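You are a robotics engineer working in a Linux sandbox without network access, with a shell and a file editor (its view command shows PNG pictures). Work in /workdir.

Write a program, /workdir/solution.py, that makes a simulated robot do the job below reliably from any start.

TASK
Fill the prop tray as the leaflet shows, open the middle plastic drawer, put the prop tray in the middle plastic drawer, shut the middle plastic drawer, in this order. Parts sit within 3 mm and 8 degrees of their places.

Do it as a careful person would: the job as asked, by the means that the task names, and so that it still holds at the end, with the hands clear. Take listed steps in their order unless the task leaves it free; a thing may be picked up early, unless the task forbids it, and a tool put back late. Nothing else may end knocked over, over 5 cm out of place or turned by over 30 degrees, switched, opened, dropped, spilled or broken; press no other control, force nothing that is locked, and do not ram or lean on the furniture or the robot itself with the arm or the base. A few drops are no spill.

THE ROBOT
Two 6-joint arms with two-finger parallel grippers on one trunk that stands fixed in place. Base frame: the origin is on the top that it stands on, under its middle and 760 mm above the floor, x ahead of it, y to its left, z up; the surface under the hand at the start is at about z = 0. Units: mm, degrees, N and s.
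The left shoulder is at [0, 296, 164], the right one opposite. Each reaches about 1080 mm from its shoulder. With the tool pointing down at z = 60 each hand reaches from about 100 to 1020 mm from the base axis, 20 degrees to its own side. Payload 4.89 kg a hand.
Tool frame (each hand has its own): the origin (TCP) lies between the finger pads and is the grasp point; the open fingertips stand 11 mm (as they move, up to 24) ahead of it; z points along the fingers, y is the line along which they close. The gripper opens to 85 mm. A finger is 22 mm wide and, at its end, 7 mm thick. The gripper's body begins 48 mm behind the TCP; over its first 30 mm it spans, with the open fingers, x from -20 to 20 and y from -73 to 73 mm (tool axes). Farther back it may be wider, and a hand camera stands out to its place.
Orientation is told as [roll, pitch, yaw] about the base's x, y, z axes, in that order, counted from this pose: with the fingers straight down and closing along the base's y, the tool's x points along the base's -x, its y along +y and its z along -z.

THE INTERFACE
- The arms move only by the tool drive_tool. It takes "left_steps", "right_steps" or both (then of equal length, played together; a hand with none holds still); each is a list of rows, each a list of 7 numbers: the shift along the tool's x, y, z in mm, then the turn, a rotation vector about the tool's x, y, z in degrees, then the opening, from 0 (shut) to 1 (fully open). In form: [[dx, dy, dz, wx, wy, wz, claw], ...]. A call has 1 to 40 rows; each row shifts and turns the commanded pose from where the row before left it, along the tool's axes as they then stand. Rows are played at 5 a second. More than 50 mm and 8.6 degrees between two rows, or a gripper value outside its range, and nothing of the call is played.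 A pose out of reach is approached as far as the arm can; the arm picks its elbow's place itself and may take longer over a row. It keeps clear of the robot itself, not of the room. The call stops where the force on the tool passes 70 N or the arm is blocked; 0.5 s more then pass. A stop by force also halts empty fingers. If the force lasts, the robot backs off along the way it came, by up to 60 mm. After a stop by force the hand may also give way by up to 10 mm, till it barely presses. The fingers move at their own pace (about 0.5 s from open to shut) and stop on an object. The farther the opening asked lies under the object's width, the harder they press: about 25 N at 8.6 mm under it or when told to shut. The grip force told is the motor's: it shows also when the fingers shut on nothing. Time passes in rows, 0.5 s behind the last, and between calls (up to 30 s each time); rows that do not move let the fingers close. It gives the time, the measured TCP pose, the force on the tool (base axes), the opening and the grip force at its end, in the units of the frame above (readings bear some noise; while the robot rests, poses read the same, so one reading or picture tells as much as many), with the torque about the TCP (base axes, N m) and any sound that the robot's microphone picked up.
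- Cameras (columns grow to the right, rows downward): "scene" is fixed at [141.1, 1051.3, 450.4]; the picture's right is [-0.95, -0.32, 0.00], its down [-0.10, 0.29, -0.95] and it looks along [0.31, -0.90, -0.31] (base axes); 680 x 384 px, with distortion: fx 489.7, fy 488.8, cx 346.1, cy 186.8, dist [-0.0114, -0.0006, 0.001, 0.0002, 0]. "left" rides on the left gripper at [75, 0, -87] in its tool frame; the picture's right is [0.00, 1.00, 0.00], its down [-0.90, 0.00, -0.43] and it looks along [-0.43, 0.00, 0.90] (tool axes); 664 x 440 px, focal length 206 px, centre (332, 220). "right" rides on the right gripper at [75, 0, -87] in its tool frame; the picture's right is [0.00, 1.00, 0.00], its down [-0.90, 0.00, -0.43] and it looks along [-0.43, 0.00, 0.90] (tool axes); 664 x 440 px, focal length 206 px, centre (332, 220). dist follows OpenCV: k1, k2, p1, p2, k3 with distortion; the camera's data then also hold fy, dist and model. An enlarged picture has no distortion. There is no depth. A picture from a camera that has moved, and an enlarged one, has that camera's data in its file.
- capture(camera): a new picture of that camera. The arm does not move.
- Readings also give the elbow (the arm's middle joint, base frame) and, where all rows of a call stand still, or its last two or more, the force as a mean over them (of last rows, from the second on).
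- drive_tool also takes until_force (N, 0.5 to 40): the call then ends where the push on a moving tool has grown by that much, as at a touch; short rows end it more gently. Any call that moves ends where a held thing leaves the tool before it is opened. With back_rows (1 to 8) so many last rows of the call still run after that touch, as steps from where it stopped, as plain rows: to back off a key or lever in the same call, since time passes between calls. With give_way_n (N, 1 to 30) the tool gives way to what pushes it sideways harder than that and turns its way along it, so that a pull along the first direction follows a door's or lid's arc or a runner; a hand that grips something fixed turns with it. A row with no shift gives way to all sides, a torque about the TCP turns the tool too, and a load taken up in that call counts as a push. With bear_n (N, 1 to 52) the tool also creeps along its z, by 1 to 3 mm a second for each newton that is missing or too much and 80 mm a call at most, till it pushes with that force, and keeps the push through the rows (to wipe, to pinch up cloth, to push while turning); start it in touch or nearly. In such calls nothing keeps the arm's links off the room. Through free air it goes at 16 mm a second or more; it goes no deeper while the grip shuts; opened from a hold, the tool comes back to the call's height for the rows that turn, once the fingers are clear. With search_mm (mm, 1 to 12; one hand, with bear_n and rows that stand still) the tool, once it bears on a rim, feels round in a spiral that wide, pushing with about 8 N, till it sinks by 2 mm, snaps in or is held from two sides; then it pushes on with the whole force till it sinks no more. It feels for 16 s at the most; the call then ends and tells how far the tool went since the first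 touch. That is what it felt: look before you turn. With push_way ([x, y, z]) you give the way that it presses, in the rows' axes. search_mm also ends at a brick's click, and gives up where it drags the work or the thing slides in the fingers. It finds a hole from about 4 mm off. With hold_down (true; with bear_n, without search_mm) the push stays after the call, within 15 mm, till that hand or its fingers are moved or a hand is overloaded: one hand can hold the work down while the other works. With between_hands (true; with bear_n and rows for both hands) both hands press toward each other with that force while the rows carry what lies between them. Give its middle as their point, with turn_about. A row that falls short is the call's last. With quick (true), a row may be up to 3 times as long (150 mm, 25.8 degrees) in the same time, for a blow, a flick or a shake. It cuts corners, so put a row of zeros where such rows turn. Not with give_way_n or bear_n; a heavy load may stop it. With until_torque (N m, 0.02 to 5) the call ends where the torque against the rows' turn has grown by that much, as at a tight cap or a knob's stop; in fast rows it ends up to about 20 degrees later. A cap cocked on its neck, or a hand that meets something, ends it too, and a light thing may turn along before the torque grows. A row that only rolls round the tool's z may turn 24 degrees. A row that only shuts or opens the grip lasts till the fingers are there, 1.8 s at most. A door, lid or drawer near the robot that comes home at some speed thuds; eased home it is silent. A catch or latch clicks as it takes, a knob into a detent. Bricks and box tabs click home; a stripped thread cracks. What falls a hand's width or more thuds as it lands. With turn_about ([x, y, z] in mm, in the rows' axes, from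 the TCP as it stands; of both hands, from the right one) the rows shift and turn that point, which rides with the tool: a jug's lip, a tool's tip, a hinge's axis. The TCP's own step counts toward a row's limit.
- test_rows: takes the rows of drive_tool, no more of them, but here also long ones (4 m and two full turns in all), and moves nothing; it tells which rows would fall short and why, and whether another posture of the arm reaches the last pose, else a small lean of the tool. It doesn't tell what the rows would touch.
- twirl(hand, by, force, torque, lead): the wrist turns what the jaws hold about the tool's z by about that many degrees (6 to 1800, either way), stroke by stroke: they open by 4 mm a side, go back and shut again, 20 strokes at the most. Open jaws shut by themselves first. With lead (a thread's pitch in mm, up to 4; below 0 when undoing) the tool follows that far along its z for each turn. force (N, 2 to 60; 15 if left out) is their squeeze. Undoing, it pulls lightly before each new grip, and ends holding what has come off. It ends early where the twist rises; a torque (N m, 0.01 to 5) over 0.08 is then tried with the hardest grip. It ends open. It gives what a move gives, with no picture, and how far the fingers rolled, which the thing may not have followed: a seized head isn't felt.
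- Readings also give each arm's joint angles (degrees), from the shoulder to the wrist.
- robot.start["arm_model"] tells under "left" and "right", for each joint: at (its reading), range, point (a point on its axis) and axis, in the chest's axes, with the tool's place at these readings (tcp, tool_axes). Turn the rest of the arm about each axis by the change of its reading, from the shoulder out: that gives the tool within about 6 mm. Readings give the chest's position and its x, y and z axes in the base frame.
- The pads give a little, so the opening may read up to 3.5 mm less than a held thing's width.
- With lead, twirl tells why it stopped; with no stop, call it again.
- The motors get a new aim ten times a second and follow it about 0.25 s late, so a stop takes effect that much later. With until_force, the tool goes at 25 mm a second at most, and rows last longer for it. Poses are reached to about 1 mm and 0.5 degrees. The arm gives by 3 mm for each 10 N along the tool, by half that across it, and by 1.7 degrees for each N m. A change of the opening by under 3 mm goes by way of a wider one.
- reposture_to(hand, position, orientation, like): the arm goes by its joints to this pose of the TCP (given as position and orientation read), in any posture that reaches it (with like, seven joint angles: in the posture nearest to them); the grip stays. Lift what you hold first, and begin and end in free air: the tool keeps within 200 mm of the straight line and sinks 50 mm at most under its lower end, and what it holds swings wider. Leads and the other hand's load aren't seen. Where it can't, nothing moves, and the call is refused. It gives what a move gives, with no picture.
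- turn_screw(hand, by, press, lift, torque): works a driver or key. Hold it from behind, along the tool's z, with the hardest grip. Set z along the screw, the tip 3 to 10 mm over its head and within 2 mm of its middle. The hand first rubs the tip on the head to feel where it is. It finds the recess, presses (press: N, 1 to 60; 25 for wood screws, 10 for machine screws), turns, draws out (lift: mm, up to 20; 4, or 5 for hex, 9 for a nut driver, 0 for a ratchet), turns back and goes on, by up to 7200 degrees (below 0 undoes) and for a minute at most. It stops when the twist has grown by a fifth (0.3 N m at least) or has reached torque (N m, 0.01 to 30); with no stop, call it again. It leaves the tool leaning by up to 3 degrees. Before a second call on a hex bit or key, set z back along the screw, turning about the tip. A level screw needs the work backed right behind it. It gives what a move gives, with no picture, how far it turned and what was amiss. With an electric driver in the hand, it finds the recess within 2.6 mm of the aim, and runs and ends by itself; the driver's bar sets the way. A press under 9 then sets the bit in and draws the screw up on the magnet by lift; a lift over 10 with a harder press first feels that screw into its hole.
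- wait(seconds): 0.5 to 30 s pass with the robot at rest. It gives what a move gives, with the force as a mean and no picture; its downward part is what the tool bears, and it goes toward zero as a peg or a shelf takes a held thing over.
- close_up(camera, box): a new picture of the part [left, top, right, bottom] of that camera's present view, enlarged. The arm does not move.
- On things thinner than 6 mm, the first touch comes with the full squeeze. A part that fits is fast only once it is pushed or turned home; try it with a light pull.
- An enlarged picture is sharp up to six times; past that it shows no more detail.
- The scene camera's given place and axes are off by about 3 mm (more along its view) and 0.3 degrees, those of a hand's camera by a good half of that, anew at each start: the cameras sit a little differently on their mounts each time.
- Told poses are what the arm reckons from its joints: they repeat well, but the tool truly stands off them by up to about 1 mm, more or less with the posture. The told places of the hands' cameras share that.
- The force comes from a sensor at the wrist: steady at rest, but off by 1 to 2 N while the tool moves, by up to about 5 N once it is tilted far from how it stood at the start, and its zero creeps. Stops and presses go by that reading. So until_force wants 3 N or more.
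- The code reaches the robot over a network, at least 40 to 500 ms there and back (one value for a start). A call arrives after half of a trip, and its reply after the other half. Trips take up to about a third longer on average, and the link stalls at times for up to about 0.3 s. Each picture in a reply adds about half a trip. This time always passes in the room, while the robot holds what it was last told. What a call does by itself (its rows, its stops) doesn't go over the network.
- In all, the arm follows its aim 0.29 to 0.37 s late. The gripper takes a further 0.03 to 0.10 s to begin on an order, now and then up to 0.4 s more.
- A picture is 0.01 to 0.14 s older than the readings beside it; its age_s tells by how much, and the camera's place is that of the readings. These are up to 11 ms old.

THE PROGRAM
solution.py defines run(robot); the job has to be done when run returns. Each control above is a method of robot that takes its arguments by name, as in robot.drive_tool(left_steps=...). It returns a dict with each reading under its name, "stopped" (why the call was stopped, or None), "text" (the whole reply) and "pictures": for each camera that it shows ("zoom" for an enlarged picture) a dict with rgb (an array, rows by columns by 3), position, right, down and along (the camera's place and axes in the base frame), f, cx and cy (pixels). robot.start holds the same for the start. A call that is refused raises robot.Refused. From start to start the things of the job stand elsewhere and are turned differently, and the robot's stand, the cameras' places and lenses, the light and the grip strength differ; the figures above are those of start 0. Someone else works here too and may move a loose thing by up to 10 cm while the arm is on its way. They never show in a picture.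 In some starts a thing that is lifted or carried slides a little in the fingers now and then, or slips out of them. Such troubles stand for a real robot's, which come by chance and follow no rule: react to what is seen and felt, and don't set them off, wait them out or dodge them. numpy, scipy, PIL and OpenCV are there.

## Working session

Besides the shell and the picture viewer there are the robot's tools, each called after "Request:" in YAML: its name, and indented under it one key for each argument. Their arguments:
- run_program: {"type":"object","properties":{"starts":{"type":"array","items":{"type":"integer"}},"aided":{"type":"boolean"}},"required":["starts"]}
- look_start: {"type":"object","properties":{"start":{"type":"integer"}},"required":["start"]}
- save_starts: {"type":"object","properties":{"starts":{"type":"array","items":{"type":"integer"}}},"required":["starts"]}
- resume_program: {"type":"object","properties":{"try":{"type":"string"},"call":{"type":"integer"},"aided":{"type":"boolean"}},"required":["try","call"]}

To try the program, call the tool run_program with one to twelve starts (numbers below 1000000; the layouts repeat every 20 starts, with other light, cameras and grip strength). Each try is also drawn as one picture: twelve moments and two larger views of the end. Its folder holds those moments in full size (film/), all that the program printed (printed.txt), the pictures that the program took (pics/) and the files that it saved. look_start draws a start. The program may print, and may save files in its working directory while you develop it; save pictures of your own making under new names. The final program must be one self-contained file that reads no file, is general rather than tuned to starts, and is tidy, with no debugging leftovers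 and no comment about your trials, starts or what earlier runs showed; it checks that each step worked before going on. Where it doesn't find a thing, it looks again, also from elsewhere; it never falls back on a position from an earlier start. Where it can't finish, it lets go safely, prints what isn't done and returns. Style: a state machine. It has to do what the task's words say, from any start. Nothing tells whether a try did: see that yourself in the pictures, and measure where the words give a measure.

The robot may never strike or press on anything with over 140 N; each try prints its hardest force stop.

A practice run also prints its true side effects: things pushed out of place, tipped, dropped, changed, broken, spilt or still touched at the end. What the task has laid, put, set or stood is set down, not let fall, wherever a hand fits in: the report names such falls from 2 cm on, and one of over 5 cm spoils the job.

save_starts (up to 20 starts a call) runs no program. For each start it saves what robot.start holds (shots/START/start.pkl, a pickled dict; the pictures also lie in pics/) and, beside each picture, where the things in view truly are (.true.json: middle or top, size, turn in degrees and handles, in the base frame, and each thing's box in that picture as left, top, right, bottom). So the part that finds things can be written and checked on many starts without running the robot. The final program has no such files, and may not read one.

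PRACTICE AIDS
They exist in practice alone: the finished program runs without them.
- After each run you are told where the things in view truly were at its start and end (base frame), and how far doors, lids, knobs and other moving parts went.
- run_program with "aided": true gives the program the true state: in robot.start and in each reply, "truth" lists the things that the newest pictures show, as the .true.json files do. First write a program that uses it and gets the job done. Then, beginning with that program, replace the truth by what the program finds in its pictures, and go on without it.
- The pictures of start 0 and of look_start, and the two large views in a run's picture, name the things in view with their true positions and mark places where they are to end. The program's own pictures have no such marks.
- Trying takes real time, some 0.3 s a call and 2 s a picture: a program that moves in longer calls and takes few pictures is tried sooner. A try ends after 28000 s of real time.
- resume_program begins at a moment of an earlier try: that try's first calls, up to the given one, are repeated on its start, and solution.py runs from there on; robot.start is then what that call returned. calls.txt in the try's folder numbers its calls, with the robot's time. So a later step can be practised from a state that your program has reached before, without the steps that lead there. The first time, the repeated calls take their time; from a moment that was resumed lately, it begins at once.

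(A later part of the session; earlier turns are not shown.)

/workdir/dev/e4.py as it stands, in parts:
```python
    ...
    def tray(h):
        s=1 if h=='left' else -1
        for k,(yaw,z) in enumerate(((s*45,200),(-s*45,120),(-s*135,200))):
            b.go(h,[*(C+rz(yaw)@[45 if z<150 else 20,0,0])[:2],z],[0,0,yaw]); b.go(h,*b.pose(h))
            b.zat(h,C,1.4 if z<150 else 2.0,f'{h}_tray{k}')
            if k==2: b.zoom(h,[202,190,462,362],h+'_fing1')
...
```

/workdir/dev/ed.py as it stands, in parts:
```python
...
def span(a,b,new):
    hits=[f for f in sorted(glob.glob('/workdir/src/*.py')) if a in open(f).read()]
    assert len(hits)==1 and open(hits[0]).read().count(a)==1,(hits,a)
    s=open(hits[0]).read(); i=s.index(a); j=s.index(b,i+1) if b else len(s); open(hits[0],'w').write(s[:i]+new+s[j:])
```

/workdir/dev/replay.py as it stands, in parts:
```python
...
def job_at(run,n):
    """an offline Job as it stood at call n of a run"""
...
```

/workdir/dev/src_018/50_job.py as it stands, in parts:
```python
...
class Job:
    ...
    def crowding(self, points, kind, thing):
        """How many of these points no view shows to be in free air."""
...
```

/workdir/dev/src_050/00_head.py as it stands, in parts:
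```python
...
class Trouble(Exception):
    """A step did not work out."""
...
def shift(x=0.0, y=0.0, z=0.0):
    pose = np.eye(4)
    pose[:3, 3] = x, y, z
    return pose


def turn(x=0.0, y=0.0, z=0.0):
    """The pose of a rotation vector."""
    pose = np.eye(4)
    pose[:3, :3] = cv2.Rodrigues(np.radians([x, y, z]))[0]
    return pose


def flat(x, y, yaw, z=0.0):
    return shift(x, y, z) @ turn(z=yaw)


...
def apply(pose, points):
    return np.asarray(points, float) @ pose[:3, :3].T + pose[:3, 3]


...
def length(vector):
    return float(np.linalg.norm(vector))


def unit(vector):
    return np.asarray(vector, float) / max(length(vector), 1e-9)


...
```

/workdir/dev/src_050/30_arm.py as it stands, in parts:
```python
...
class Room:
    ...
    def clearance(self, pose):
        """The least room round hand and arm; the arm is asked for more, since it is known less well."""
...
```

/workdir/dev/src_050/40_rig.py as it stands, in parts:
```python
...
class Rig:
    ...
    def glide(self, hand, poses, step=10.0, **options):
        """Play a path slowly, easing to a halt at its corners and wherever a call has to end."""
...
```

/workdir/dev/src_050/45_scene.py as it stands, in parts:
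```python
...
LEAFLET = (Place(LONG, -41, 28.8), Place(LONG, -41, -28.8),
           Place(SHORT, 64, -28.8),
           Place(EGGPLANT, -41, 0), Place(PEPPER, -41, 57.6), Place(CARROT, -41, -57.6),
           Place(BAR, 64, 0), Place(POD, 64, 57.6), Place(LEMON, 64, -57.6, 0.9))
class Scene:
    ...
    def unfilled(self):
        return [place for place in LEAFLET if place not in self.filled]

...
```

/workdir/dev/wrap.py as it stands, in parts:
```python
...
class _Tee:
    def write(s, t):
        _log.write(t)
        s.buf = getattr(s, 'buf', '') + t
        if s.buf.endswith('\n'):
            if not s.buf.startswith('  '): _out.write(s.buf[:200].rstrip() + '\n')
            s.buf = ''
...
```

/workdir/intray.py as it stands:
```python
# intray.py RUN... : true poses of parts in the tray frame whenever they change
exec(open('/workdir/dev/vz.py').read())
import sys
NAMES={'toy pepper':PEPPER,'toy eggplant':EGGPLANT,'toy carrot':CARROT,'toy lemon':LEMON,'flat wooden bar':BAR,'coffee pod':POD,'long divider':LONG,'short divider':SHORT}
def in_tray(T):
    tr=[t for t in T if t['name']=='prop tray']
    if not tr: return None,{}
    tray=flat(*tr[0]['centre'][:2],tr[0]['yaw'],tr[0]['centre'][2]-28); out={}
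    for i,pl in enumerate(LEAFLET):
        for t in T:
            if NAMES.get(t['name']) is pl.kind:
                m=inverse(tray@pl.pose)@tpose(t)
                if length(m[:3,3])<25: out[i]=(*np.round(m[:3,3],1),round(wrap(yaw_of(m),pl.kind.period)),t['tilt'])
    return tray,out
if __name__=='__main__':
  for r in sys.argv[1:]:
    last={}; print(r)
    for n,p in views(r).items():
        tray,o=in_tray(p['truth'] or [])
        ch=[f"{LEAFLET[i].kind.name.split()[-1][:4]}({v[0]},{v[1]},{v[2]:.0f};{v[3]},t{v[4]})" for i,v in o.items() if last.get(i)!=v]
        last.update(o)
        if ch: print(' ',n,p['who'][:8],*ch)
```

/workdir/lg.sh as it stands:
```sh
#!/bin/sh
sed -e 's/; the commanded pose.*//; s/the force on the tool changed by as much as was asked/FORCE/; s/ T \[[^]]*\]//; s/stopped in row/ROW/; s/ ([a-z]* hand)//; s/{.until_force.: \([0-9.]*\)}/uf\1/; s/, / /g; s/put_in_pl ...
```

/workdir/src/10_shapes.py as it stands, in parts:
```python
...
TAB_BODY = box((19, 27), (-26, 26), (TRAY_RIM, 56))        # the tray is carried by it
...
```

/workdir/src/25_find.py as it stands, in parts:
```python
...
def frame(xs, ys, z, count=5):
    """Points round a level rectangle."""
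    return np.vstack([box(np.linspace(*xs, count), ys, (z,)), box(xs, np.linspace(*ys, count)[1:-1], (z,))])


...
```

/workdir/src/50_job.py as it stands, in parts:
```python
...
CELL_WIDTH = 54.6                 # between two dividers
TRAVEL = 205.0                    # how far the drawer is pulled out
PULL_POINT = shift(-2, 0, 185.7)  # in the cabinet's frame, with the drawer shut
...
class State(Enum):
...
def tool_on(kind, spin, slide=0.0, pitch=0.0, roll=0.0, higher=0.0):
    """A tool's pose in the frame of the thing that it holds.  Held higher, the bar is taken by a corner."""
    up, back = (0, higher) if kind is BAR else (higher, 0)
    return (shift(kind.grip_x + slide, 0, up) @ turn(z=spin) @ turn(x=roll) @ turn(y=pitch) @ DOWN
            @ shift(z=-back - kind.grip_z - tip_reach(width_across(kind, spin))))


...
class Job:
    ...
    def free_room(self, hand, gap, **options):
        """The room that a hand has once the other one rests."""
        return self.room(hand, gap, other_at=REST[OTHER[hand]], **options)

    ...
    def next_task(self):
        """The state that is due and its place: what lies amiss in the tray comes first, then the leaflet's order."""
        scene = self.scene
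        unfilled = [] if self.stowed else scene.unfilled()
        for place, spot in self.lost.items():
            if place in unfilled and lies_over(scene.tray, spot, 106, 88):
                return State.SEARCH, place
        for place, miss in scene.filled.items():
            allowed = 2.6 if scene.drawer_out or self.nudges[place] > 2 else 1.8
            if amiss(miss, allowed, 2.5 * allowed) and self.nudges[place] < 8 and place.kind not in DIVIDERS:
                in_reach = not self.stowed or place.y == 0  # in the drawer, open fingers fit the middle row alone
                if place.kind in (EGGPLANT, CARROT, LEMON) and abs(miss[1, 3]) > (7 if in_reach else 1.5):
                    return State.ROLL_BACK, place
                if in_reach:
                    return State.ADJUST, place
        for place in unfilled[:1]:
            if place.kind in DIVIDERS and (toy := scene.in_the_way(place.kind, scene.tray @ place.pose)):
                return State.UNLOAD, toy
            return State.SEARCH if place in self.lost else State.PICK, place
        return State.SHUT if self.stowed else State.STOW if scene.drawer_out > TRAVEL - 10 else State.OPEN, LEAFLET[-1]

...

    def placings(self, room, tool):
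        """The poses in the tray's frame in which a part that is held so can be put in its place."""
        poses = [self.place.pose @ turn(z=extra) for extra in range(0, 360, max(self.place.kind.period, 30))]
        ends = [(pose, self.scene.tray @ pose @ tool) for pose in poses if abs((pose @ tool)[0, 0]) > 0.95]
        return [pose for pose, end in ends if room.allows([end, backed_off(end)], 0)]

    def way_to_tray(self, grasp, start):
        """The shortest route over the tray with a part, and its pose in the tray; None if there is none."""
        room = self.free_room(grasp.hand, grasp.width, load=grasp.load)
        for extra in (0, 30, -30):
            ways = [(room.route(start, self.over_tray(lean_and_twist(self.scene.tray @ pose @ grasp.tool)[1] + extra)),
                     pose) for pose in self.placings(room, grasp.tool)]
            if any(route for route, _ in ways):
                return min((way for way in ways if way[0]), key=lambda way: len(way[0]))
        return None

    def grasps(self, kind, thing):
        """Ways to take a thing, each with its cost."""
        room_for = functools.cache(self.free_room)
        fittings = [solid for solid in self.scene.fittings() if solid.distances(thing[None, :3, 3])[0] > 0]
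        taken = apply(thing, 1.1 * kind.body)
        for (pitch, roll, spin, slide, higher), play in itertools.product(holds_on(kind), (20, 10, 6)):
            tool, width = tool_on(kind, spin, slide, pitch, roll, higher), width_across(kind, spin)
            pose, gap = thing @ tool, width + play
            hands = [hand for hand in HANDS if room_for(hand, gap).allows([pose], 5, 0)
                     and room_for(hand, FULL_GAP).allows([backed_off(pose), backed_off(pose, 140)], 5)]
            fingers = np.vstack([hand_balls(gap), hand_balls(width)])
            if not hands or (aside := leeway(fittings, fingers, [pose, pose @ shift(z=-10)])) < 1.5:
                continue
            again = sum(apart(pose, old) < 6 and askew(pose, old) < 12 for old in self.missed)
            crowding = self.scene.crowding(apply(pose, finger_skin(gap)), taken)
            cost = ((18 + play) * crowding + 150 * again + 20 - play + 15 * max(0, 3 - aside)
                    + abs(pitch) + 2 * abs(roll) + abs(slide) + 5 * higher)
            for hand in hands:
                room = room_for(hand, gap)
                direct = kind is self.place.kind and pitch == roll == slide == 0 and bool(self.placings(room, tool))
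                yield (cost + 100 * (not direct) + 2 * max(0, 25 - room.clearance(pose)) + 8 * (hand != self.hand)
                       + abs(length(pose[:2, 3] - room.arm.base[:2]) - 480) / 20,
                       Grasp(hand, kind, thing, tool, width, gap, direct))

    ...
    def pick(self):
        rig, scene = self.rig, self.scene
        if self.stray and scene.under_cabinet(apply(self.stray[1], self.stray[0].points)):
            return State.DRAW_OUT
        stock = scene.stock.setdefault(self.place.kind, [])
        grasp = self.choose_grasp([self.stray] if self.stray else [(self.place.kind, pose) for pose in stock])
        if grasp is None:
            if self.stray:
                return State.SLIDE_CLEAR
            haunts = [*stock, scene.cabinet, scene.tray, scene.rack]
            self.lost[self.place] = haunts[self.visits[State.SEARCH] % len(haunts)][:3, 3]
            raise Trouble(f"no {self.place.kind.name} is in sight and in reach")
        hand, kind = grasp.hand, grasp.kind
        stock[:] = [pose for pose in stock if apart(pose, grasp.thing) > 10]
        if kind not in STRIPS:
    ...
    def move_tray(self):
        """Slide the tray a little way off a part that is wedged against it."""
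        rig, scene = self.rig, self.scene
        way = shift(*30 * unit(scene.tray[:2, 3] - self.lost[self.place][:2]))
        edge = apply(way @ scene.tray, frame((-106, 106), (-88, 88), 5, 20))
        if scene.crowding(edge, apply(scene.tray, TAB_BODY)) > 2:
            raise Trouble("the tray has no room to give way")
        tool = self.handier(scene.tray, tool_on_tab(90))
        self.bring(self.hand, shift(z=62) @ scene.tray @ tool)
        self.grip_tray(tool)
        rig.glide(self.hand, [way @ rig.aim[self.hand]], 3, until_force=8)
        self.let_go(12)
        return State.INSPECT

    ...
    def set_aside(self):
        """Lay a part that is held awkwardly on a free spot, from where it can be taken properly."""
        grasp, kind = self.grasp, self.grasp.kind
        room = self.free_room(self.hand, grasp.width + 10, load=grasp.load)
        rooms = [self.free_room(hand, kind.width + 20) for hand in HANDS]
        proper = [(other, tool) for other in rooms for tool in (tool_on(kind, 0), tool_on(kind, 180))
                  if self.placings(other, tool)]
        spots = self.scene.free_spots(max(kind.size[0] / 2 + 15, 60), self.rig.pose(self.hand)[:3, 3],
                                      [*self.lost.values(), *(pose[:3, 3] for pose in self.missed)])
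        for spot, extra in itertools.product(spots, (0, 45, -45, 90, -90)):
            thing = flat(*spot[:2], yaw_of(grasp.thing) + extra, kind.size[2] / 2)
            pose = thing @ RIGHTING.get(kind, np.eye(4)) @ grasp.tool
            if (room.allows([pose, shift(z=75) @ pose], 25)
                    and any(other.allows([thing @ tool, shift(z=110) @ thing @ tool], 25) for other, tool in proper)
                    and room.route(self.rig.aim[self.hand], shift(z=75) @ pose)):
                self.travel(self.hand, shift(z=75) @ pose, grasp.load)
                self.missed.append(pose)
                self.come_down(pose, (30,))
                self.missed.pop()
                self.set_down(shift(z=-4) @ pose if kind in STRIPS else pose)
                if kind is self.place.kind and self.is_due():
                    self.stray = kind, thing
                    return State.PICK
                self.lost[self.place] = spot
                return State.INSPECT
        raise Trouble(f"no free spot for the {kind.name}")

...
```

```bash
cd /workdir && for r in 78 80 81 83; do echo == $r; grep -E '^   sits|state (STOW|SHUT|ADJUST|ROLL)' runs/053_start$r/log.txt | grep -v divider | tail -16 | tr -s ' ' | tr '\n' ';'; echo; done; cat fin.py
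```

```text
== 78
 sits eggplant [ 0.2 -0.39 -0.4 1. ]; state ADJUST; sits lemon [ 0.15 -0.76 -0.89 1. ]; sits coffee pod [ 0.08 -1.18 0. 1. ]; sits wooden bar [-1.76 -0.72 -0.59 1. ]; sits carrot [-0.93 -1.46 -0.1 0.98]; sits pepper [-0.63 -0.77 -0.32 0.97]; sits eggplant [ 0.11 -0.43 -0.21 0.99]; state STOW; sits lemon [0.44 2.26 0.49 0.93]; sits coffee pod [ 0.55 -1.23 -0. 1. ]; sits wooden bar [-1.05 -1.03 -0.46 0.98]; sits carrot [-0.69 -1.36 -0.2 0.99]; sits pepper [-0.8 -1.19 -0.33 0.94]; sits eggplant [ 0.24 -1.14 -0.48 1. ]; state SHUT;
== 80
 sits eggplant [-0.4 0.15 -0.07 0.97]; state ADJUST; sits lemon [0.46 0.87 0.25 1. ]; sits coffee pod [ 0.11 -0.86 0. 1. ]; sits wooden bar [ 0.14 2.52 -0.2 1. ]; sits carrot [ 0.11 -0.68 -1.01 0.99]; sits pepper [ 2.42 0.45 -0.5 0.97]; sits eggplant [-0.48 0.23 0.05 0.95]; state STOW; sits lemon [0.6 0.56 0.47 0.91]; sits coffee pod [-0.12 -1.57 0. 0.76]; sits wooden bar [ 0.71 2.27 -0.07 1. ]; sits carrot [ 0.19 -0.69 -1.04 1. ]; sits pepper [ 1.92 0.03 -0.45 0.95]; sits eggplant [-0.54 -0.27 0.06 0.99]; state SHUT;
== 81
 sits eggplant [-1.65 -0.11 3.68 0.94]; state ADJUST; sits lemon [-0.42 0.91 -0.12 0.98]; sits coffee pod [-0.34 0.09 0. 1. ]; sits wooden bar [-0.65 -0.74 0.42 1. ]; sits carrot [-0.62 0.07 -0.31 0.97]; sits pepper [-0.1 1.3 1.28 0.81]; sits eggplant [-1.61 -0.2 3.81 0.93]; state STOW; sits lemon [-0.72 0.75 -0.35 0.94]; sits coffee pod [-1.35 -0.52 -0. 0.7 ]; sits wooden bar [-0.88 -0.75 0.3 0.98]; sits carrot [-1.22 0.29 -0.44 0.99]; sits pepper [-0.9 0.83 0.18 0.91]; sits eggplant [-2.37 -0.39 3.79 1. ]; state SHUT;
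== 83
 sits eggplant [ 0.45 -0.5 -0.57 1. ]; state STOW; sits lemon [0.38 0.75 0.43 1. ]; sits coffee pod [-1.37 -0.09 -0. 0.98]; sits wooden bar [-0.74 -0.24 1.15 0.98]; sits carrot [ 0.3 -0.33 -0.1 1. ]; sits pepper [-1.24 0.3 -0.31 0.97]; sits eggplant [ 1.06 -0.5 -0.44 0.96]; state STOW; sits lemon [0.6 0.38 1.03 0.95]; sits coffee pod [-0.9 0.27 -0. 0.76]; sits wooden bar [-0.45 -0.27 1.19 1. ]; sits carrot [ 0.31 -0.44 -0.34 0.99]; sits pepper [-1.93 0.21 -0.03 0.95]; sits eggplant [ 0.83 -0.9 -0.54 1. ]; state SHUT;
# fin.py RUN..: mean true offsets in the tray over the views after the stow (aided runs)
exec(open('/workdir/intray.py').read().split("if __name__")[0])
for r in sys.argv[1:]:
    V=views(r); acc={}
    ks=[k for k in V if V[k]['truth']]
    for k in ks[-3:]:
        tray,o=in_tray(V[k]['truth'])
        for i,v in o.items(): acc.setdefault(i,[]).append(v)
    print(r,*[f"{LEAFLET[i].kind.name.split()[-1][:4]} {length(np.mean(v,0)[:2]):.1f}/{np.mean(v,0)[3]:.0f}" for i,v in sorted(acc.items())])
```

```bash
cd /workdir && cp -r src dev/src_053 && cat dev/ed.py && cat > /tmp/e.py <<'E'
import re
p='/workdir/src/50_job.py'; s=open(p).read()
def sub(a,b):
    global s
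    assert s.count(a)==1,(s.count(a),a); s=s.replace(a,b)
sub("allowed = 2.6 if scene.drawer_out or self.nudges[place] > 2 else 1.8",
    "allowed = 2.6 if self.nudges[place] > 2 else 2.3 if scene.drawer_out else 1.8")
sub('''    def placings(self, room, tool):
        """The poses in the tray's frame in which a part that is held so can be put in its place."""
        poses =''','''    def placings(self, room, tool):
        """The poses in the tray's frame in which a part that is held so can be put in its place."""
        poses =''')
sub('''    def way_to_tray(self''','''    def elbow_room(self, tray):
        """The room that the better hand has at the place that is being filled, if the tray stands so."""
        kind = self.place.kind
        return max(self.free_room(hand, kind.width + 6).clearance(tray @ self.place.pose @ tool_on(kind, spin))
                   for hand in HANDS for spin in (0, 180))

    def way_to_tray(self''')
sub('''                direct = kind is self.place.kind and pitch == roll == slide == 0 and bool(self.placings(room, tool))
''','''                direct = (kind is self.place.kind and pitch == roll == slide == 0
                          and bool(self.placings(room_for(hand, width + 6), tool)))
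''')
sub('''            return State.DRAW_OUT
        stock =''','''            return State.DRAW_OUT
        if self.elbow_room(scene.tray) < 0.5:
            return State.MOVE_TRAY
        stock =''')
sub('''        """Slide the tray a little way off a part that is wedged against it."""
        rig, scene = self.rig, self.scene
        way = shift(*30 * unit(scene.tray[:2, 3] - self.lost[self.place][:2]))
        edge = apply(way @ scene.tray, frame((-106, 106), (-88, 88), 5, 20))
        if scene.crowding(edge, apply(scene.tray, TAB_BODY)) > 2:
            raise Trouble("the tray has no room to give way")
''','''        """Slide the tray a little way off what leaves the hand no room, or off a part that is wedged against it."""
        rig, scene = self.rig, self.scene
        edge, tab = apply(scene.tray, frame((-106, 106), (-88, 88), 5, 20)), apply(scene.tray, TAB_BODY)
        ways = [shift(*apply(turn(z=bearing), (far, 0, 0))) for far in (12, 30) for bearing in range(0, 360, 20)]
        ways = [way for way in ways if scene.crowding(apply(way, edge), tab) < 3]
        if not ways:
            raise Trouble("the tray has no room to give way")
        if self.elbow_room(scene.tray) < 0.5:
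            way = max(ways, key=lambda way: min(self.elbow_room(way @ scene.tray), 8))
        else:
            way = max(ways, key=lambda way: length((way @ scene.tray)[:2, 3] - self.lost[self.place][:2]))
''')
sub('''        rooms = [self.free_room(hand, kind.width + 20) for hand in HANDS]
        proper = [(other, tool) for other in rooms for tool in (tool_on(kind, 0), tool_on(kind, 180))
                  if self.placings(other, tool)]
''','''        plain = [(self.free_room(hand, kind.width + 6), tool_on(kind, spin)) for hand in HANDS for spin in (0, 180)]
        proper = [hold for hold in plain if self.placings(*hold)] or plain
''')
open(p,'w').write(s)
E
python3 /tmp/e.py; grep -n 'self.stray' src/50_job.py
```

```text
import glob
def sub(old,new):
    hits=[f for f in sorted(glob.glob('/workdir/src/*.py')) if old in open(f).read()]
    assert len(hits)==1 and open(hits[0]).read().count(old)==1,(hits,old)
    s=open(hits[0]).read(); open(hits[0],'w').write(s.replace(old,new))
def span(a,b,new):
    hits=[f for f in sorted(glob.glob('/workdir/src/*.py')) if a in open(f).read()]
    assert len(hits)==1 and open(hits[0]).read().count(a)==1,(hits,a)
    s=open(hits[0]).read(); i=s.index(a); j=s.index(b,i+1) if b else len(s); open(hits[0],'w').write(s[:i]+new+s[j:])
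137:        self.stray = None    # the form and pose of such a part, once it is found
489:        near = [] if self.stray or kind in STRIPS else [
500:        if self.stray and scene.under_cabinet(apply(self.stray[1], self.stray[0].points)):
505:        grasp = self.choose_grasp([self.stray] if self.stray else [(self.place.kind, pose) for pose in stock])
507:            if self.stray:
519:            self.stray = kind, thing
522:        self.lost[self.place], self.stray = grasp.thing[:3, 3], None
806:        self.stray = None
835:        self.stray = find_stray(views, kind, spot[:3, 3], scene.tray, screens,
840:        if self.stray is None:
843:        miss = inverse(target) @ nearest_turn(*self.stray, target)
844:        if (self.stray[0] is not kind or abs(miss[2, 3]) > 3 or miss[2, 2] < 0.99
847:        scene.filled[self.place], self.stray = miss, None
852:        rig, (kind, thing), cabinet = self.rig, self.stray, self.scene.cabinet
888:        (kind, thing), scene = self.stray, self.scene
889:        self.lost[self.place], self.stray = thing[:3, 3], None
931:            self.stray = kind, thing
1017:                    self.stray = kind, thing
```

```bash
cd /workdir && cat > /tmp/e.py <<'E'
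exec(open('/workdir/dev/ed.py').read())
sub('''        rig, scene = self.rig, self.scene
        edge, tab =''','''        rig, scene = self.rig, self.scene
        if self.stray:
            self.lost[self.place], self.stray = self.stray[1][:3, 3], None
        edge, tab =''')
sub('''        rig.glide(self.hand, [way @ rig.aim[self.hand]], 3, until_force=8)
''','''        rig.glide(self.hand, [way @ rig.aim[self.hand]], 3, until_force=8)
        scene.tray = way @ scene.tray
''')
E
python3 /tmp/e.py; ./build.sh dev; cat dev/fake.py | head -30; cat build.sh; cat dev/e24.py; cat > /tmp/a.py <<'E'
exec(open('/workdir/dev/replay.py').read())
j,V=job_at('053_start82',191)
t0=j.scene.tray
for t in (t0, flat(187,19,-80), flat(203,-91,-132)):
  j.scene.tray=t
  o=[]
  for p in LEAFLET:
    j.place=p; o.append(round(j.elbow_room(t),1))
  print(o)
E
python3 /tmp/a.py
```

```text
2142 solution.py
exec(open('/workdir/dev/opt.py').read())
class Fake:
    Refused=RuntimeError
    def __init__(s,n): s.start=pickle.load(open(f'/workdir/shots/{n%20}/start.pkl','rb'))
_LEAF={}
def leaflet_of(n):
    import os
    if not _LEAF and os.path.exists('/workdir/dev/leaf.pkl'): _LEAF.update(pickle.load(open('/workdir/dev/leaf.pkl','rb')))
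    if n not in _LEAF:
        for f in sorted(_g.glob('/workdir/runs/*/views.pkl'))[::-1]:
            if int(f.split('start')[1].split('/')[0])%20==n:
                L=[p['leaflet'] for p in pickle.load(open(f,'rb')).values() if p.get('leaflet') is not None and p['leaflet'][0,3]<1500]
                if L: _LEAF[n]=L[0]; pickle.dump(_LEAF,open('/workdir/dev/leaf.pkl','wb')); break
    return _LEAF.get(n,flat(2000,0,0))
def fakejob(n):
    j=Job(Fake(n)); T=shot_truth(n); j.scene.cabinet=cabpose(T); j.scene.leaflet=leaflet_of(n); j.scene.tray=in_tray(T)[0]
    j.rig.pose=lambda hand:REST[hand]
    return j,T
#!/bin/sh
# ./build.sh dev [experiment.py] | ./build.sh final
cd /workdir
if [ "$1" = final ]; then cat src/*.py | grep -v '^ *print("   ' > solution.py; else cat src/*.py dev/wrap.py $2 > solution.py; fi
python3 -c "exec(open('solution.py').read())" && wc -l solution.py
def experiment(job):
    """own fault injection: the tray falls once, tilted, during the lift"""
    rig, glide, todo = job.rig, job.rig.glide, [1]
    rng = np.random.default_rng(int(abs(rig.robot.start["pictures"]["left"]["rgb"].astype(int).sum())))
    def spoiled(hand, poses, *a, **options):
        if _tb.extract_stack()[-2].name == 'carry_tray' and todo:
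            todo.pop(); h, tilt, way = rng.uniform(45, 80), rng.uniform(4, 10), rng.uniform(0, 2 * np.pi)
            glide(hand, [shift(z=20) @ rig.aim[hand], shift(z=h) @ rig.aim[hand] @ turn(tilt * np.cos(way), tilt * np.sin(way))], 5)
            rig.grip(hand, 10); rig.grip(hand, 0)
            return 'TEST DROP tray %.0f mm %.0f deg' % (h, tilt)
        return glide(hand, poses, *a, **options)
    rig.glide = spoiled
    job.run()
[np.float64(69.9), np.float64(19.5), np.float64(45.2), np.float64(49.4), np.float64(76.1), np.float64(-1.2), np.float64(68.0), np.float64(76.1), np.float64(30.2)]
[np.float64(74.0), np.float64(24.9), np.float64(44.5), np.float64(53.1), np.float64(76.0), np.float64(1.7), np.float64(68.1), np.float64(76.1), np.float64(26.6)]
[np.float64(76.1), np.float64(76.0), np.float64(35.4), np.float64(76.1), np.float64(76.1), np.float64(55.6), np.float64(31.2), np.float64(27.3), np.float64(25.7)]
```

```bash
cd /workdir && cat > /tmp/e.py <<'E'
exec(open('/workdir/dev/ed.py').read())
span('''    def elbow_room(self''','''    def way_to_tray''','''    def elbow_room(self, tray):
        """The least room that the better hand has at any empty place, if the tray stands so."""
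        return min(max(self.free_room(hand, place.kind.width + 6).clearance(tray @ place.pose @ tool_on(place.kind, spin))
                       for hand in HANDS for spin in (0, 180)) for place in self.scene.unfilled())

''')
sub('''        return min(max(self.free_room(hand, place.kind.width + 6).clearance(tray @ place.pose @ tool_on(place.kind, spin))
                       for hand in HANDS for spin in (0, 180)) for place in self.scene.unfilled())
''','''        places = [(place.kind, tray @ place.pose) for place in self.scene.unfilled()]
        return min(max(self.free_room(hand, kind.width + 6).clearance(pose @ tool_on(kind, spin))
                       for hand in HANDS for spin in (0, 180)) for kind, pose in places)
''')
sub('''        if self.elbow_room(scene.tray) < 0.5:
            return State.MOVE_TRAY''','''        if self.elbow_room(scene.tray) < CRAMPED:
            return State.MOVE_TRAY''')
sub('''        if self.elbow_room(scene.tray) < 0.5:
            way = max(ways, key=lambda way: min(self.elbow_room(way @ scene.tray), 8))''','''        if self.elbow_room(scene.tray) < CRAMPED:
            way = max(ways, key=lambda way: min(self.elbow_room(way @ scene.tray), 3 * CRAMPED))''')
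sub('''TRAVEL = 205.0  ''','''CRAMPED = 3.0                     # the least room that a hand needs by the tray
TRAVEL = 205.0  ''')
E
python3 /tmp/e.py; ./build.sh dev
```

```text
2143 solution.py
```

Request:
run_program:
  starts: [82,102,84,85,86,87]
  aided: true

```text
start 82: the program ran to its end; ended at 752 s after 350 calls; force stops 0; side effects: none; picture: runs/054_start82/film.png
truly, at the start (base frame, mm): prop tray middle [187.0, 19.0, 28.0], turned -80.0 degrees; long divider middle [368.0, 54.0, 22.0], turned -75.0 degrees; long divider middle [412.0, 65.0, 22.0], turned -75.0 degrees; short divider middle [455.0, 77.0, 22.0], turned -75.0 degrees; toy carrot middle [256.0, -271.0, 20.0], turned -48.0 degrees; toy eggplant middle [210.0, -177.0, 16.0], turned -4.0 degrees; toy pepper middle [532.0, -287.0, 22.0], turned -82.0 degrees; toy lemon middle [346.0, -481.0, 25.0], turned -105.0 degrees; flat wooden bar middle [563.0, 71.0, 8.0], turned -108.0 degrees; coffee pod middle [252.0, -418.0, 22.0], turned 70.0 degrees; toy carrot middle [294.0, 235.0, 20.0], turned -105.0 degrees; toy eggplant middle [160.0, 238.0, 16.0], turned -45.0 degrees; toy lemon middle [240.0, 417.0, 25.0], turned 20.0 degrees; coffee pod middle [405.0, 296.0, 22.0], turned -125.0 degrees; middle plastic drawer middle [674.0, -430.0, 136.0], slid to 0.0 (shut 0.0, open 210.0); middle plastic drawer inside top [639.0, -398.0, 122.0], turned -131.0 degrees
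truly, at the end (base frame, mm): prop tray middle [638.0, -398.0, 150.0], turned -131.0 degrees; long divider middle [643.0, -348.0, 136.0], turned -131.0 degrees; short divider middle [575.0, -426.0, 136.0], turned -131.0 degrees; toy carrot middle [256.0, -271.0, 20.0], turned -48.0 degrees; toy eggplant middle [210.0, -177.0, 16.0], turned -4.0 degrees; toy pepper middle [708.0, -404.0, 149.0], turned -131.0 degrees; toy lemon middle [553.0, -408.0, 152.0], turned -131.0 degrees; flat wooden bar middle [596.0, -446.0, 134.0], turned -131.0 degrees; coffee pod middle [252.0, -418.0, 22.0], turned 70.0 degrees; toy carrot middle [621.0, -329.0, 146.0], turned -131.0 degrees; toy eggplant middle [665.0, -368.0, 142.0], turned -134.0 degrees; toy lemon middle [240.0, 417.0, 25.0], turned 20.0 degrees; coffee pod middle [638.0, -485.0, 149.0], turned 128.0 degrees; middle plastic drawer middle [675.0, -431.0, 136.0], slid to -0.0 (shut 0.0, open 210.0); top plastic drawer middle [675.0, -430.0, 216.0], slid to 0.3 (shut 0.0, open 210.0); small plastic cabinet middle [677.0, -433.0, 158.0], turned -131.0 degrees
truly, parts that move: middle plastic drawer slides from 0 (shut) to 210 (open) mm: 0 at the start, 0 to 204.8 on the way, -0 at the end; top plastic drawer slides from 0 (shut) to 210 (open) mm: 0.3 at the start, 0.3 to 0.3 on the way, 0.3 at the end
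MOVE_TRAY: the fingers did not close on the tray's tab
PICK: the fingers did not close on the eggplant
PICK: the fingers did not close on the eggplant
The job is done.

start 102: the program ran to its end; ended at 658 s after 333 calls; force stops 0; side effects: none; picture: runs/054_start102/film.png
truly, at the start (base frame, mm): prop tray middle [187.0, 19.0, 28.0], turned -80.0 degrees; long divider middle [368.0, 54.0, 22.0], turned -75.0 degrees; long divider middle [412.0, 65.0, 22.0], turned -75.0 degrees; short divider middle [455.0, 77.0, 22.0], turned -75.0 degrees; toy carrot middle [256.0, -271.0, 20.0], turned -48.0 degrees; toy eggplant middle [210.0, -177.0, 16.0], turned -4.0 degrees; toy pepper middle [532.0, -287.0, 22.0], turned -82.0 degrees; toy lemon middle [346.0, -481.0, 25.0], turned -105.0 degrees; flat wooden bar middle [563.0, 71.0, 8.0], turned -108.0 degrees; coffee pod middle [252.0, -418.0, 22.0], turned 70.0 degrees; toy carrot middle [294.0, 235.0, 20.0], turned -105.0 degrees; toy eggplant middle [160.0, 238.0, 16.0], turned -45.0 degrees; toy lemon middle [240.0, 417.0, 25.0], turned 20.0 degrees; coffee pod middle [405.0, 296.0, 22.0], turned -125.0 degrees; middle plastic drawer middle [674.0, -430.0, 136.0], slid to 0.0 (shut 0.0, open 210.0); middle plastic drawer inside top [639.0, -398.0, 122.0], turned -131.0 degrees
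truly, at the end (base frame, mm): prop tray middle [638.0, -398.0, 150.0], turned -132.0 degrees; long divider middle [644.0, -349.0, 136.0], turned -132.0 degrees; long divider middle [687.0, -386.0, 136.0], turned -132.0 degrees; short divider middle [574.0, -427.0, 136.0], turned -132.0 degrees; toy carrot middle [256.0, -271.0, 20.0], turned -48.0 degrees; toy eggplant middle [666.0, -368.0, 142.0], turned -130.0 degrees; toy pepper middle [709.0, -406.0, 149.0], turned -131.0 degrees; toy lemon middle [554.0, -409.0, 152.0], turned -132.0 degrees; flat wooden bar middle [596.0, -447.0, 134.0], turned -131.0 degrees; coffee pod middle [252.0, -418.0, 22.0], turned 70.0 degrees; toy carrot middle [622.0, -329.0, 146.0], turned -132.0 degrees; toy eggplant middle [160.0, 238.0, 16.0], turned -45.0 degrees; toy lemon middle [240.0, 417.0, 25.0], turned 20.0 degrees; coffee pod middle [638.0, -485.0, 149.0], turned -8.0 degrees; middle plastic drawer middle [675.0, -431.0, 136.0], slid to -0.0 (shut 0.0, open 210.0); top plastic drawer middle [675.0, -431.0, 216.0], slid to 0.1 (shut 0.0, open 210.0)
truly, parts that move: middle plastic drawer slides from 0 (shut) to 210 (open) mm: 0 at the start, 0 to 203.3 on the way, -0 at the end; top plastic drawer slides from 0 (shut) to 210 (open) mm: 0 at the start, 0 to 0.1 on the way, 0.1 at the end
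PLACE: stopped in row 4 (left hand): the force on the tool changed by as much as was asked
The job is done.

start 84: the program ran to its end; ended at 823 s after 369 calls; force stops 0; side effects: none; picture: runs/054_start84/film.png
truly, at the start (base frame, mm): prop tray middle [251.0, -42.0, 28.0], turned 49.0 degrees; long divider middle [490.0, 76.0, 22.0], turned -89.0 degrees; long divider middle [535.0, 77.0, 22.0], turned -89.0 degrees; short divider middle [580.0, 77.0, 22.0], turned -89.0 degrees; toy carrot middle [342.0, -403.0, 20.0], turned 13.0 degrees; toy eggplant middle [354.0, -282.0, 16.0], turned -104.0 degrees; toy pepper middle [681.0, -215.0, 22.0], turned -8.0 degrees; toy lemon middle [464.0, -501.0, 25.0], turned 91.0 degrees; flat wooden bar middle [709.0, -39.0, 8.0], turned 177.0 degrees; coffee pod middle [520.0, -402.0, 22.0], turned 60.0 degrees; toy carrot middle [265.0, 459.0, 20.0], turned -73.0 degrees; toy eggplant middle [402.0, 378.0, 16.0], turned 54.0 degrees; toy lemon middle [390.0, 194.0, 25.0], turned -87.0 degrees; coffee pod middle [533.0, 248.0, 22.0], turned -126.0 degrees; middle plastic drawer middle [804.0, -499.0, 136.0], slid to 0.0 (shut 0.0, open 210.0); middle plastic drawer inside top [765.0, -472.0, 122.0], turned -124.0 degrees
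truly, at the end (base frame, mm): prop tray middle [763.0, -471.0, 150.0], turned -125.0 degrees; long divider middle [763.0, -421.0, 136.0], turned 56.0 degrees; long divider middle [810.0, -454.0, 136.0], turned 55.0 degrees; short divider middle [703.0, -508.0, 136.0], turned 55.0 degrees; toy carrot middle [739.0, -405.0, 146.0], turned -125.0 degrees; toy eggplant middle [787.0, -438.0, 142.0], turned -125.0 degrees; toy pepper middle [834.0, -470.0, 149.0], turned -124.0 degrees; toy lemon middle [464.0, -501.0, 25.0], turned 91.0 degrees; flat wooden bar middle [726.0, -523.0, 134.0], turned -125.0 degrees; coffee pod middle [520.0, -402.0, 22.0], turned 60.0 degrees; toy carrot middle [265.0, 459.0, 20.0], turned -73.0 degrees; toy eggplant middle [402.0, 378.0, 16.0], turned 54.0 degrees; toy lemon middle [680.0, -492.0, 152.0], turned 55.0 degrees; coffee pod middle [774.0, -557.0, 149.0], turned 165.0 degrees; middle plastic drawer middle [805.0, -499.0, 136.0], slid to -0.0 (shut 0.0, open 210.0); middle plastic drawer inside top [765.0, -472.0, 122.0], turned -124.0 degrees
truly, parts that move: middle plastic drawer slides from 0 (shut) to 210 (open) mm: 0 at the start, 0 to 203 on the way, -0 at the end
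PLACE: stopped in row 13 (left hand): the held thing left the tool
PICK: the coffee pod is not where it was
PICK: the coffee pod is not where it was
PICK: the coffee pod is not where it was
SLIDE_CLEAR: something is in the way of the fingertips
The job is done.

start 85: the program ran to its end; ended at 579 s after 299 calls; force stops 0; side effects: none; picture: runs/054_start85/film.png
truly, at the start (base frame, mm): prop tray middle [277.0, -7.0, 28.0], turned -132.0 degrees; long divider middle [458.0, 51.0, 22.0], turned -86.0 degrees; long divider middle [503.0, 54.0, 22.0], turned -86.0 degrees; short divider middle [548.0, 57.0, 22.0], turned -86.0 degrees; toy carrot middle [320.0, -376.0, 20.0], turned -4.0 degrees; toy eggplant middle [253.0, -190.0, 16.0], turned -16.0 degrees; toy pepper middle [584.0, -316.0, 22.0], turned -93.0 degrees; toy lemon middle [444.0, -429.0, 25.0], turned -179.0 degrees; flat wooden bar middle [581.0, -182.0, 8.0], turned -86.0 degrees; coffee pod middle [372.0, -261.0, 22.0], turned 126.0 degrees; toy carrot middle [361.0, 299.0, 20.0], turned 104.0 degrees; toy eggplant middle [468.0, 225.0, 16.0], turned 57.0 degrees; toy lemon middle [400.0, 493.0, 25.0], turned -75.0 degrees; coffee pod middle [247.0, 382.0, 22.0], turned -36.0 degrees; middle plastic drawer middle [748.0, -438.0, 136.0], slid to 0.0 (shut 0.0, open 210.0); middle plastic drawer inside top [711.0, -407.0, 122.0], turned -129.0 degrees
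truly, at the end (base frame, mm): prop tray middle [709.0, -407.0, 150.0], turned -129.0 degrees; long divider middle [713.0, -357.0, 136.0], turned -130.0 degrees; long divider middle [757.0, -393.0, 136.0], turned -129.0 degrees; short divider middle [646.0, -438.0, 136.0], turned -130.0 degrees; toy carrot middle [320.0, -376.0, 20.0], turned -4.0 degrees; toy eggplant middle [734.0, -375.0, 142.0], turned -129.0 degrees; toy pepper middle [780.0, -411.0, 149.0], turned -129.0 degrees; toy lemon middle [624.0, -420.0, 152.0], turned -129.0 degrees; flat wooden bar middle [667.0, -456.0, 134.0], turned -129.0 degrees; coffee pod middle [713.0, -492.0, 149.0], turned -44.0 degrees; toy carrot middle [690.0, -338.0, 146.0], turned -129.0 degrees; toy eggplant middle [468.0, 225.0, 16.0], turned 57.0 degrees; toy lemon middle [400.0, 493.0, 25.0], turned -75.0 degrees; coffee pod middle [247.0, 382.0, 22.0], turned -36.0 degrees; middle plastic drawer middle [747.0, -438.0, 136.0], slid to -0.0 (shut 0.0, open 210.0); top plastic drawer middle [747.0, -438.0, 216.0], slid to 0.2 (shut 0.0, open 210.0)
truly, parts that move: middle plastic drawer slides from 0 (shut) to 210 (open) mm: 0 at the start, 0 to 203.1 on the way, -0 at the end; top plastic drawer slides from 0 (shut) to 210 (open) mm: 0.2 at the start, 0.2 to 0.2 on the way, 0.2 at the end
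The job is done.

start 86: the program ran to its end; ended at 1725 s after 699 calls; force stops 0; side effects: none; picture: runs/054_start86/film.png
truly, at the start (base frame, mm): prop tray middle [251.0, 74.0, 28.0], turned -57.0 degrees; long divider middle [454.0, 66.0, 22.0], turned -75.0 degrees; long divider middle [498.0, 77.0, 22.0], turned -75.0 degrees; short divider middle [541.0, 89.0, 22.0], turned -75.0 degrees; toy carrot middle [248.0, -282.0, 20.0], turned 98.0 degrees; toy eggplant middle [353.0, -168.0, 16.0], turned -57.0 degrees; toy pepper middle [579.0, -305.0, 22.0], turned -106.0 degrees; toy lemon middle [375.0, -400.0, 25.0], turned 46.0 degrees; flat wooden bar middle [643.0, -147.0, 8.0], turned -76.0 degrees; coffee pod middle [575.0, -134.0, 22.0], turned -2.0 degrees; toy carrot middle [241.0, 316.0, 20.0], turned -75.0 degrees; toy eggplant middle [448.0, 324.0, 16.0], turned -94.0 degrees; toy lemon middle [329.0, 294.0, 25.0], turned -102.0 degrees; coffee pod middle [303.0, 447.0, 22.0], turned 101.0 degrees; middle plastic drawer middle [807.0, -458.0, 136.0], slid to 0.0 (shut 0.0, open 210.0); middle plastic drawer inside top [788.0, -414.0, 122.0], turned -157.0 degrees
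truly, at the end (base frame, mm): prop tray middle [788.0, -412.0, 150.0], turned -157.0 degrees; long divider middle [815.0, -370.0, 136.0], turned -157.0 degrees; long divider middle [837.0, -422.0, 136.0], turned -156.0 degrees; toy carrot middle [803.0, -343.0, 146.0], turned -161.0 degrees; toy eggplant middle [346.0, -173.0, 15.0], turned -55.0 degrees; toy pepper middle [849.0, -452.0, 149.0], turned -162.0 degrees; toy lemon middle [375.0, -400.0, 25.0], turned 46.0 degrees; flat wooden bar middle [731.0, -437.0, 134.0], turned -156.0 degrees; coffee pod middle [753.0, -490.0, 149.0], turned 134.0 degrees; toy carrot middle [241.0, 316.0, 20.0], turned -75.0 degrees; toy eggplant middle [825.0, -396.0, 142.0], turned -158.0 degrees; coffee pod middle [303.0, 447.0, 22.0], turned 101.0 degrees; middle plastic drawer middle [808.0, -459.0, 136.0], slid to -0.0 (shut 0.0, open 210.0); marker cap middle [453.0, -313.0, 10.0], turned -124.0 degrees; prop leaflet middle [650.0, 415.0, 133.0], turned -85.0 degrees; marker middle [481.0, -272.0, 9.0], turned -124.0 degrees
truly, parts that move: middle plastic drawer slides from 0 (shut) to 210 (open) mm: 0 at the start, 0 to 202.4 on the way, -0 at the end
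STOW: stopped in row 20 (right hand): the held thing left the tool
ADJUST: stopped in row 1 (right hand): the held thing left the tool
SLIDE_CLEAR: something is in the way of the fingertips
SLIDE_CLEAR: something is in the way of the fingertips
PICK: the coffee pod is not where it was
SLIDE_CLEAR: the coffee pod cannot be got at
PICK: the coffee pod is not where it was
PICK: the coffee pod is not where it was
SLIDE_CLEAR: something is in the way of the fingertips
Not done: the lemon is not in its place

start 87: the program ran to its end; ended at 606 s after 261 calls; force stops 0; side effects: none; picture: runs/054_start87/film.png
truly, at the start (base frame, mm): prop tray middle [313.0, 56.0, 28.0], turned 16.0 degrees; long divider middle [480.0, 65.0, 22.0], turned -90.0 degrees; long divider middle [525.0, 65.0, 22.0], turned -90.0 degrees; short divider middle [570.0, 65.0, 22.0], turned -90.0 degrees; toy carrot middle [330.0, -389.0, 20.0], turned -48.0 degrees; toy eggplant middle [249.0, -205.0, 16.0], turned 171.0 degrees; toy pepper middle [603.0, -158.0, 22.0], turned 144.0 degrees; toy lemon middle [321.0, -528.0, 25.0], turned 107.0 degrees; flat wooden bar middle [658.0, 125.0, 8.0], turned 45.0 degrees; coffee pod middle [497.0, -488.0, 22.0], turned 30.0 degrees; toy carrot middle [413.0, 462.0, 20.0], turned -176.0 degrees; toy eggplant middle [305.0, 203.0, 16.0], turned 1.0 degrees; toy lemon middle [297.0, 401.0, 25.0], turned -75.0 degrees; coffee pod middle [483.0, 391.0, 22.0], turned -165.0 degrees; middle plastic drawer middle [810.0, -465.0, 136.0], slid to 0.0 (shut 0.0, open 210.0); middle plastic drawer inside top [792.0, -421.0, 122.0], turned -157.0 degrees
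truly, at the end (base frame, mm): prop tray middle [791.0, -421.0, 150.0], turned -157.0 degrees; long divider middle [818.0, -378.0, 136.0], turned 23.0 degrees; long divider middle [841.0, -431.0, 136.0], turned 23.0 degrees; short divider middle [722.0, -420.0, 136.0], turned 23.0 degrees; toy carrot middle [806.0, -351.0, 146.0], turned -157.0 degrees; toy eggplant middle [249.0, -205.0, 16.0], turned 171.0 degrees; toy pepper middle [851.0, -457.0, 149.0], turned -157.0 degrees; toy lemon middle [321.0, -528.0, 25.0], turned 107.0 degrees; flat wooden bar middle [732.0, -446.0, 134.0], turned -157.0 degrees; coffee pod middle [497.0, -488.0, 22.0], turned 30.0 degrees; toy carrot middle [413.0, 462.0, 20.0], turned -176.0 degrees; toy eggplant middle [829.0, -404.0, 142.0], turned -157.0 degrees; toy lemon middle [710.0, -394.0, 152.0], turned 24.0 degrees; coffee pod middle [755.0, -499.0, 149.0], turned -114.0 degrees; middle plastic drawer middle [811.0, -467.0, 136.0], slid to -0.0 (shut 0.0, open 210.0); marker cap middle [453.0, -313.0, 10.0], turned -124.0 degrees
truly, parts that move: middle plastic drawer slides from 0 (shut) to 210 (open) mm: 0 at the start, 0 to 203.7 on the way, -0 at the end
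The job is done.
```

```bash
cd /workdir && ./lg.sh 054_start82 230 | grep -v '^     off' | sed -n '/state MOVE_TRAY/,+45p' | head -60; ./lg.sh 054_start82 260 | grep -v '^     off' | grep -B12 'did not close on the eggplant'
```

```text
   state MOVE_TRAY
#18 38.0 move_tray/bring/travel r n13  [191.2 -5.9 116.3] [-0.2 -0.3 10.4] F [-0.1 0.6 0.1] gap 85.1 0.1 
#19 39.2 move_tray/grip_tray r n2  [191.3 -5.1 94.9] [-0.2 -0.2 10.4] F [-0.3 0.8 -0.1] gap 19.9 0.2 
#20 41.2 move_tray/grip_tray/come_down/feel_to r n6 uf5.0 [191.2 -5.3 69.6] [-0.2 -0.2 10.4] F [-0.2 0.6 0.0] gap 19.9 0.0 
#21 42.8 move_tray/grip_tray/come_down/feel_to r n4 uf5.0 [190.4 -5.8 54.5] [-0.2 -0.2 10.4] F [-0.2 0.6 1.1] gap 19.9 0.1 
#22 44.1 move_tray/grip_tray/grip r n2  [190.3 -5.7 54.5] [0.1 0.1 10.4] F [-0.1 0.5 0.2] gap 0.0 22.2 
MOVE_TRAY: the fingers did not close on the tray's tab
   state RECOVER
#23 45.7 recover/grip r n2  [190.3 -5.7 54.4] [0.1 0.1 10.4] F [0.0 0.8 0.6] gap 8.0 0.0 
#24 48.5 recover/glide r n8 uf15 [190.3 -5.4 99.8] [0.1 0.1 10.4] F [-0.3 0.7 -0.2] gap 8.0 0.0 
   state SURVEY
#25 52.9 survey/park/travel r n18  [400.5 -380.1 398.7] [0.1 -0.1 0.1] F [-0.6 0.9 0.0] gap 8.0 0.0 
#26 55.5 survey/bring/travel l n9  [340.5 240.1 400.1] [0.0 0.0 0.0] F [0.4 0.0 -0.1] gap 85.1 0.0 
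#27 pic survey ('prop tray' [203.0 -43.0 28.0] -80.0 0)
#28 58.3 survey/bring/travel l n9  [559.7 214.7 400.4] [0.0 0.0 0.0] F [-0.2 0.2 0.3] gap 85.1 0.1 
#29 pic survey
#30 61.0 survey/bring/travel l n9  [420.1 130.8 399.9] [0.2 0.0 -44.8] F [-0.4 0.6 -0.3] gap 85.1 0.1 
#31 pic survey
#32 64.8 survey/bring/travel l n14  [619.8 299.9 399.9] [-0.1 0.1 40.0] F [-0.1 0.2 -0.3] gap 85.1 0.1 
#33 pic survey
#34 67.9 survey/bring/park/travel l n11  [379.9 429.8 399.6] [-0.2 -0.2 0.1] F [0.7 0.6 0.1] gap 85.1 0.2 
#35 69.5 survey/bring/grip r n2  [400.5 -380.0 398.7] [0.1 -0.1 0.1] F [-0.1 0.6 0.2] gap 85.1 0.0 
#36 71.7 survey/bring/travel r n7  [340.0 -239.8 400.2] [0.1 -0.1 0.1] F [-0.1 0.0 0.9] gap 85.1 0.0 
#37 pic survey
#38 74.4 survey/bring/travel r n9  [560.5 -214.9 399.4] [0.0 0.2 0.1] F [-0.9 0.9 -0.6] gap 85.1 0.1 
#39 pic survey
#40 77.1 survey/bring/travel r n9  [419.8 -129.5 400.1] [0.1 0.3 45.0] F [0.3 0.5 -0.1] gap 85.1 0.1 
#41 pic survey
#42 80.9 survey/bring/travel r n14  [620.1 -300.1 400.2] [0.2 0.1 -40.1] F [-0.6 0.7 0.2] gap 85.1 0.2 
#43 pic survey
#44 90.8 survey/hover/bring_camera/bring/travel r n14  [486.7 64.2 300.1] [0.0 0.2 -0.1] F [-0.5 0.5 0.4] gap 85.1 0.0 
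#45 pic survey
   state INSPECT
   state PICK
   grasp long divider right 6 True 23 [411.  64.  22.] [-0.  0. 20.]
#46 96.8 pick/bring/travel r n17  [411.5 63.1 100.0] [0.1 0.1 104.7] F [0.3 0.9 0.5] gap 85.1 0.1 
#47 pic pick/sight
   sight [ 0.13 -0.34  0.03  1.  ]
#48 98.5 pick r n4  [411.2 63.8 89.8] [0.1 0.1 104.7] F [-0.3 0.6 0.5] gap 23.6 0.0 
#49 101.3 pick/feel_to r n10 uf5.0 [411.5 63.8 42.4] [0.2 0.1 104.7] F [-0.5 0.5 0.3] gap 23.6 0.0 
#50 102.6 pick/grip r n2  [411.5 63.8 42.5] [0.2 0.1 104.7] F [-0.5 0.5 0.7] gap 2.9 21.9 
#51 103.8 pick r n2  [411.6 63.9 54.5] [0.2 0.1 104.7] F [-0.6 0.5 -0.7] gap 2.9 21.9 
#52 105.4 pick r n4  [411.9 64.2 110.2] [0.1 0.1 104.7] F [-0.3 0.8 -0.6] gap 2.9 22.1 
   state PLACE
#53 108.2 put r n10  [194.0 -0.8 159.7] [0.2 -0.1 100.6] F [0.1 1.1 -0.2] gap 2.9 21.8 
#54 pic put/locate_tray ('long divider' [193.0 0.0 139.0] -79.0 0) ('short divider' [453.0 76.0 22.0] -75.0 8)
   sits short divider [-0.05  0.01 -0.18  0.97]
   sits long divider [-0.08  0.07 -0.05  1.  ]
   sits long divider [ 0.02 -0.43 -0.02  1.  ]
   state PICK
   grasp eggplant left 89 True 51.3 [161. 237.  16.] [16.  0. 27.]
#118 213.8 pick/bring/park/travel r n18  [401.5 -380.4 398.7] [0.1 0.0 0.0] F [0.0 0.9 -0.2] gap 85.1 0.0 
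#119 217.6 pick/bring/travel l n15  [173.0 223.9 100.4] [0.0 -0.1 -44.9] F [-0.1 1.1 0.0] gap 85.1 0.0 
#120 pic pick/sight
   sight [-0.82 -0.16  0.    1.  ]
#121 219.4 pick l n4  [171.8 225.6 89.9] [0.0 0.0 -44.9] F [0.2 0.8 0.3] gap 51.1 0.1 
#122 221.8 pick/feel_to l n10 uf5.0 [172.1 225.5 54.2] [0.0 0.0 -44.9] F [-0.9 0.4 0.5] gap 51.1 0.1 
#123 223.4 pick/grip l n2  [172.1 225.4 55.1] [0.0 -0.1 -44.9] F [-0.4 0.8 2.6] gap 0.0 17.3 
PICK: the fingers did not close on the eggplant
--
#133 239.6 search/hover/bring_camera/bring/travel l n7  [149.0 208.3 200.0] [0.0 -0.1 -44.9] F [0.1 0.8 -0.2] gap 85.1 0.0 
#134 pic search
   rack [0. 0. 0. 0.]
   stray [(1.06 31 np.float64(162.6) np.float64(239.2) np.float64(15.5))]
   state PICK
   grasp eggplant left 82 True 51.3 [163. 239.  16.] [16. -0. 27.]
#135 253.3 pick/bring/travel l n26  [173.9 227.9 100.3] [0.0 0.1 136.0] F [0.0 0.4 0.7] gap 85.1 0.0 
#136 pic pick/sight
   sight [-1.22  0.22  0.17  0.99]
#137 255.1 pick l n4  [173.3 228.9 89.9] [0.0 0.1 136.0] F [-0.6 0.3 0.1] gap 51.1 0.2 
#138 257.4 pick/feel_to l n10 uf5.0 [173.9 229.3 56.3] [0.0 0.1 136.0] F [-0.4 0.5 0.3] gap 51.1 0.0 
#139 259.0 pick/grip l n2  [173.8 229.3 56.2] [0.0 0.1 136.0] F [-0.6 0.6 0.3] gap 0.0 19.8 
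PICK: the fingers did not close on the eggplant
```

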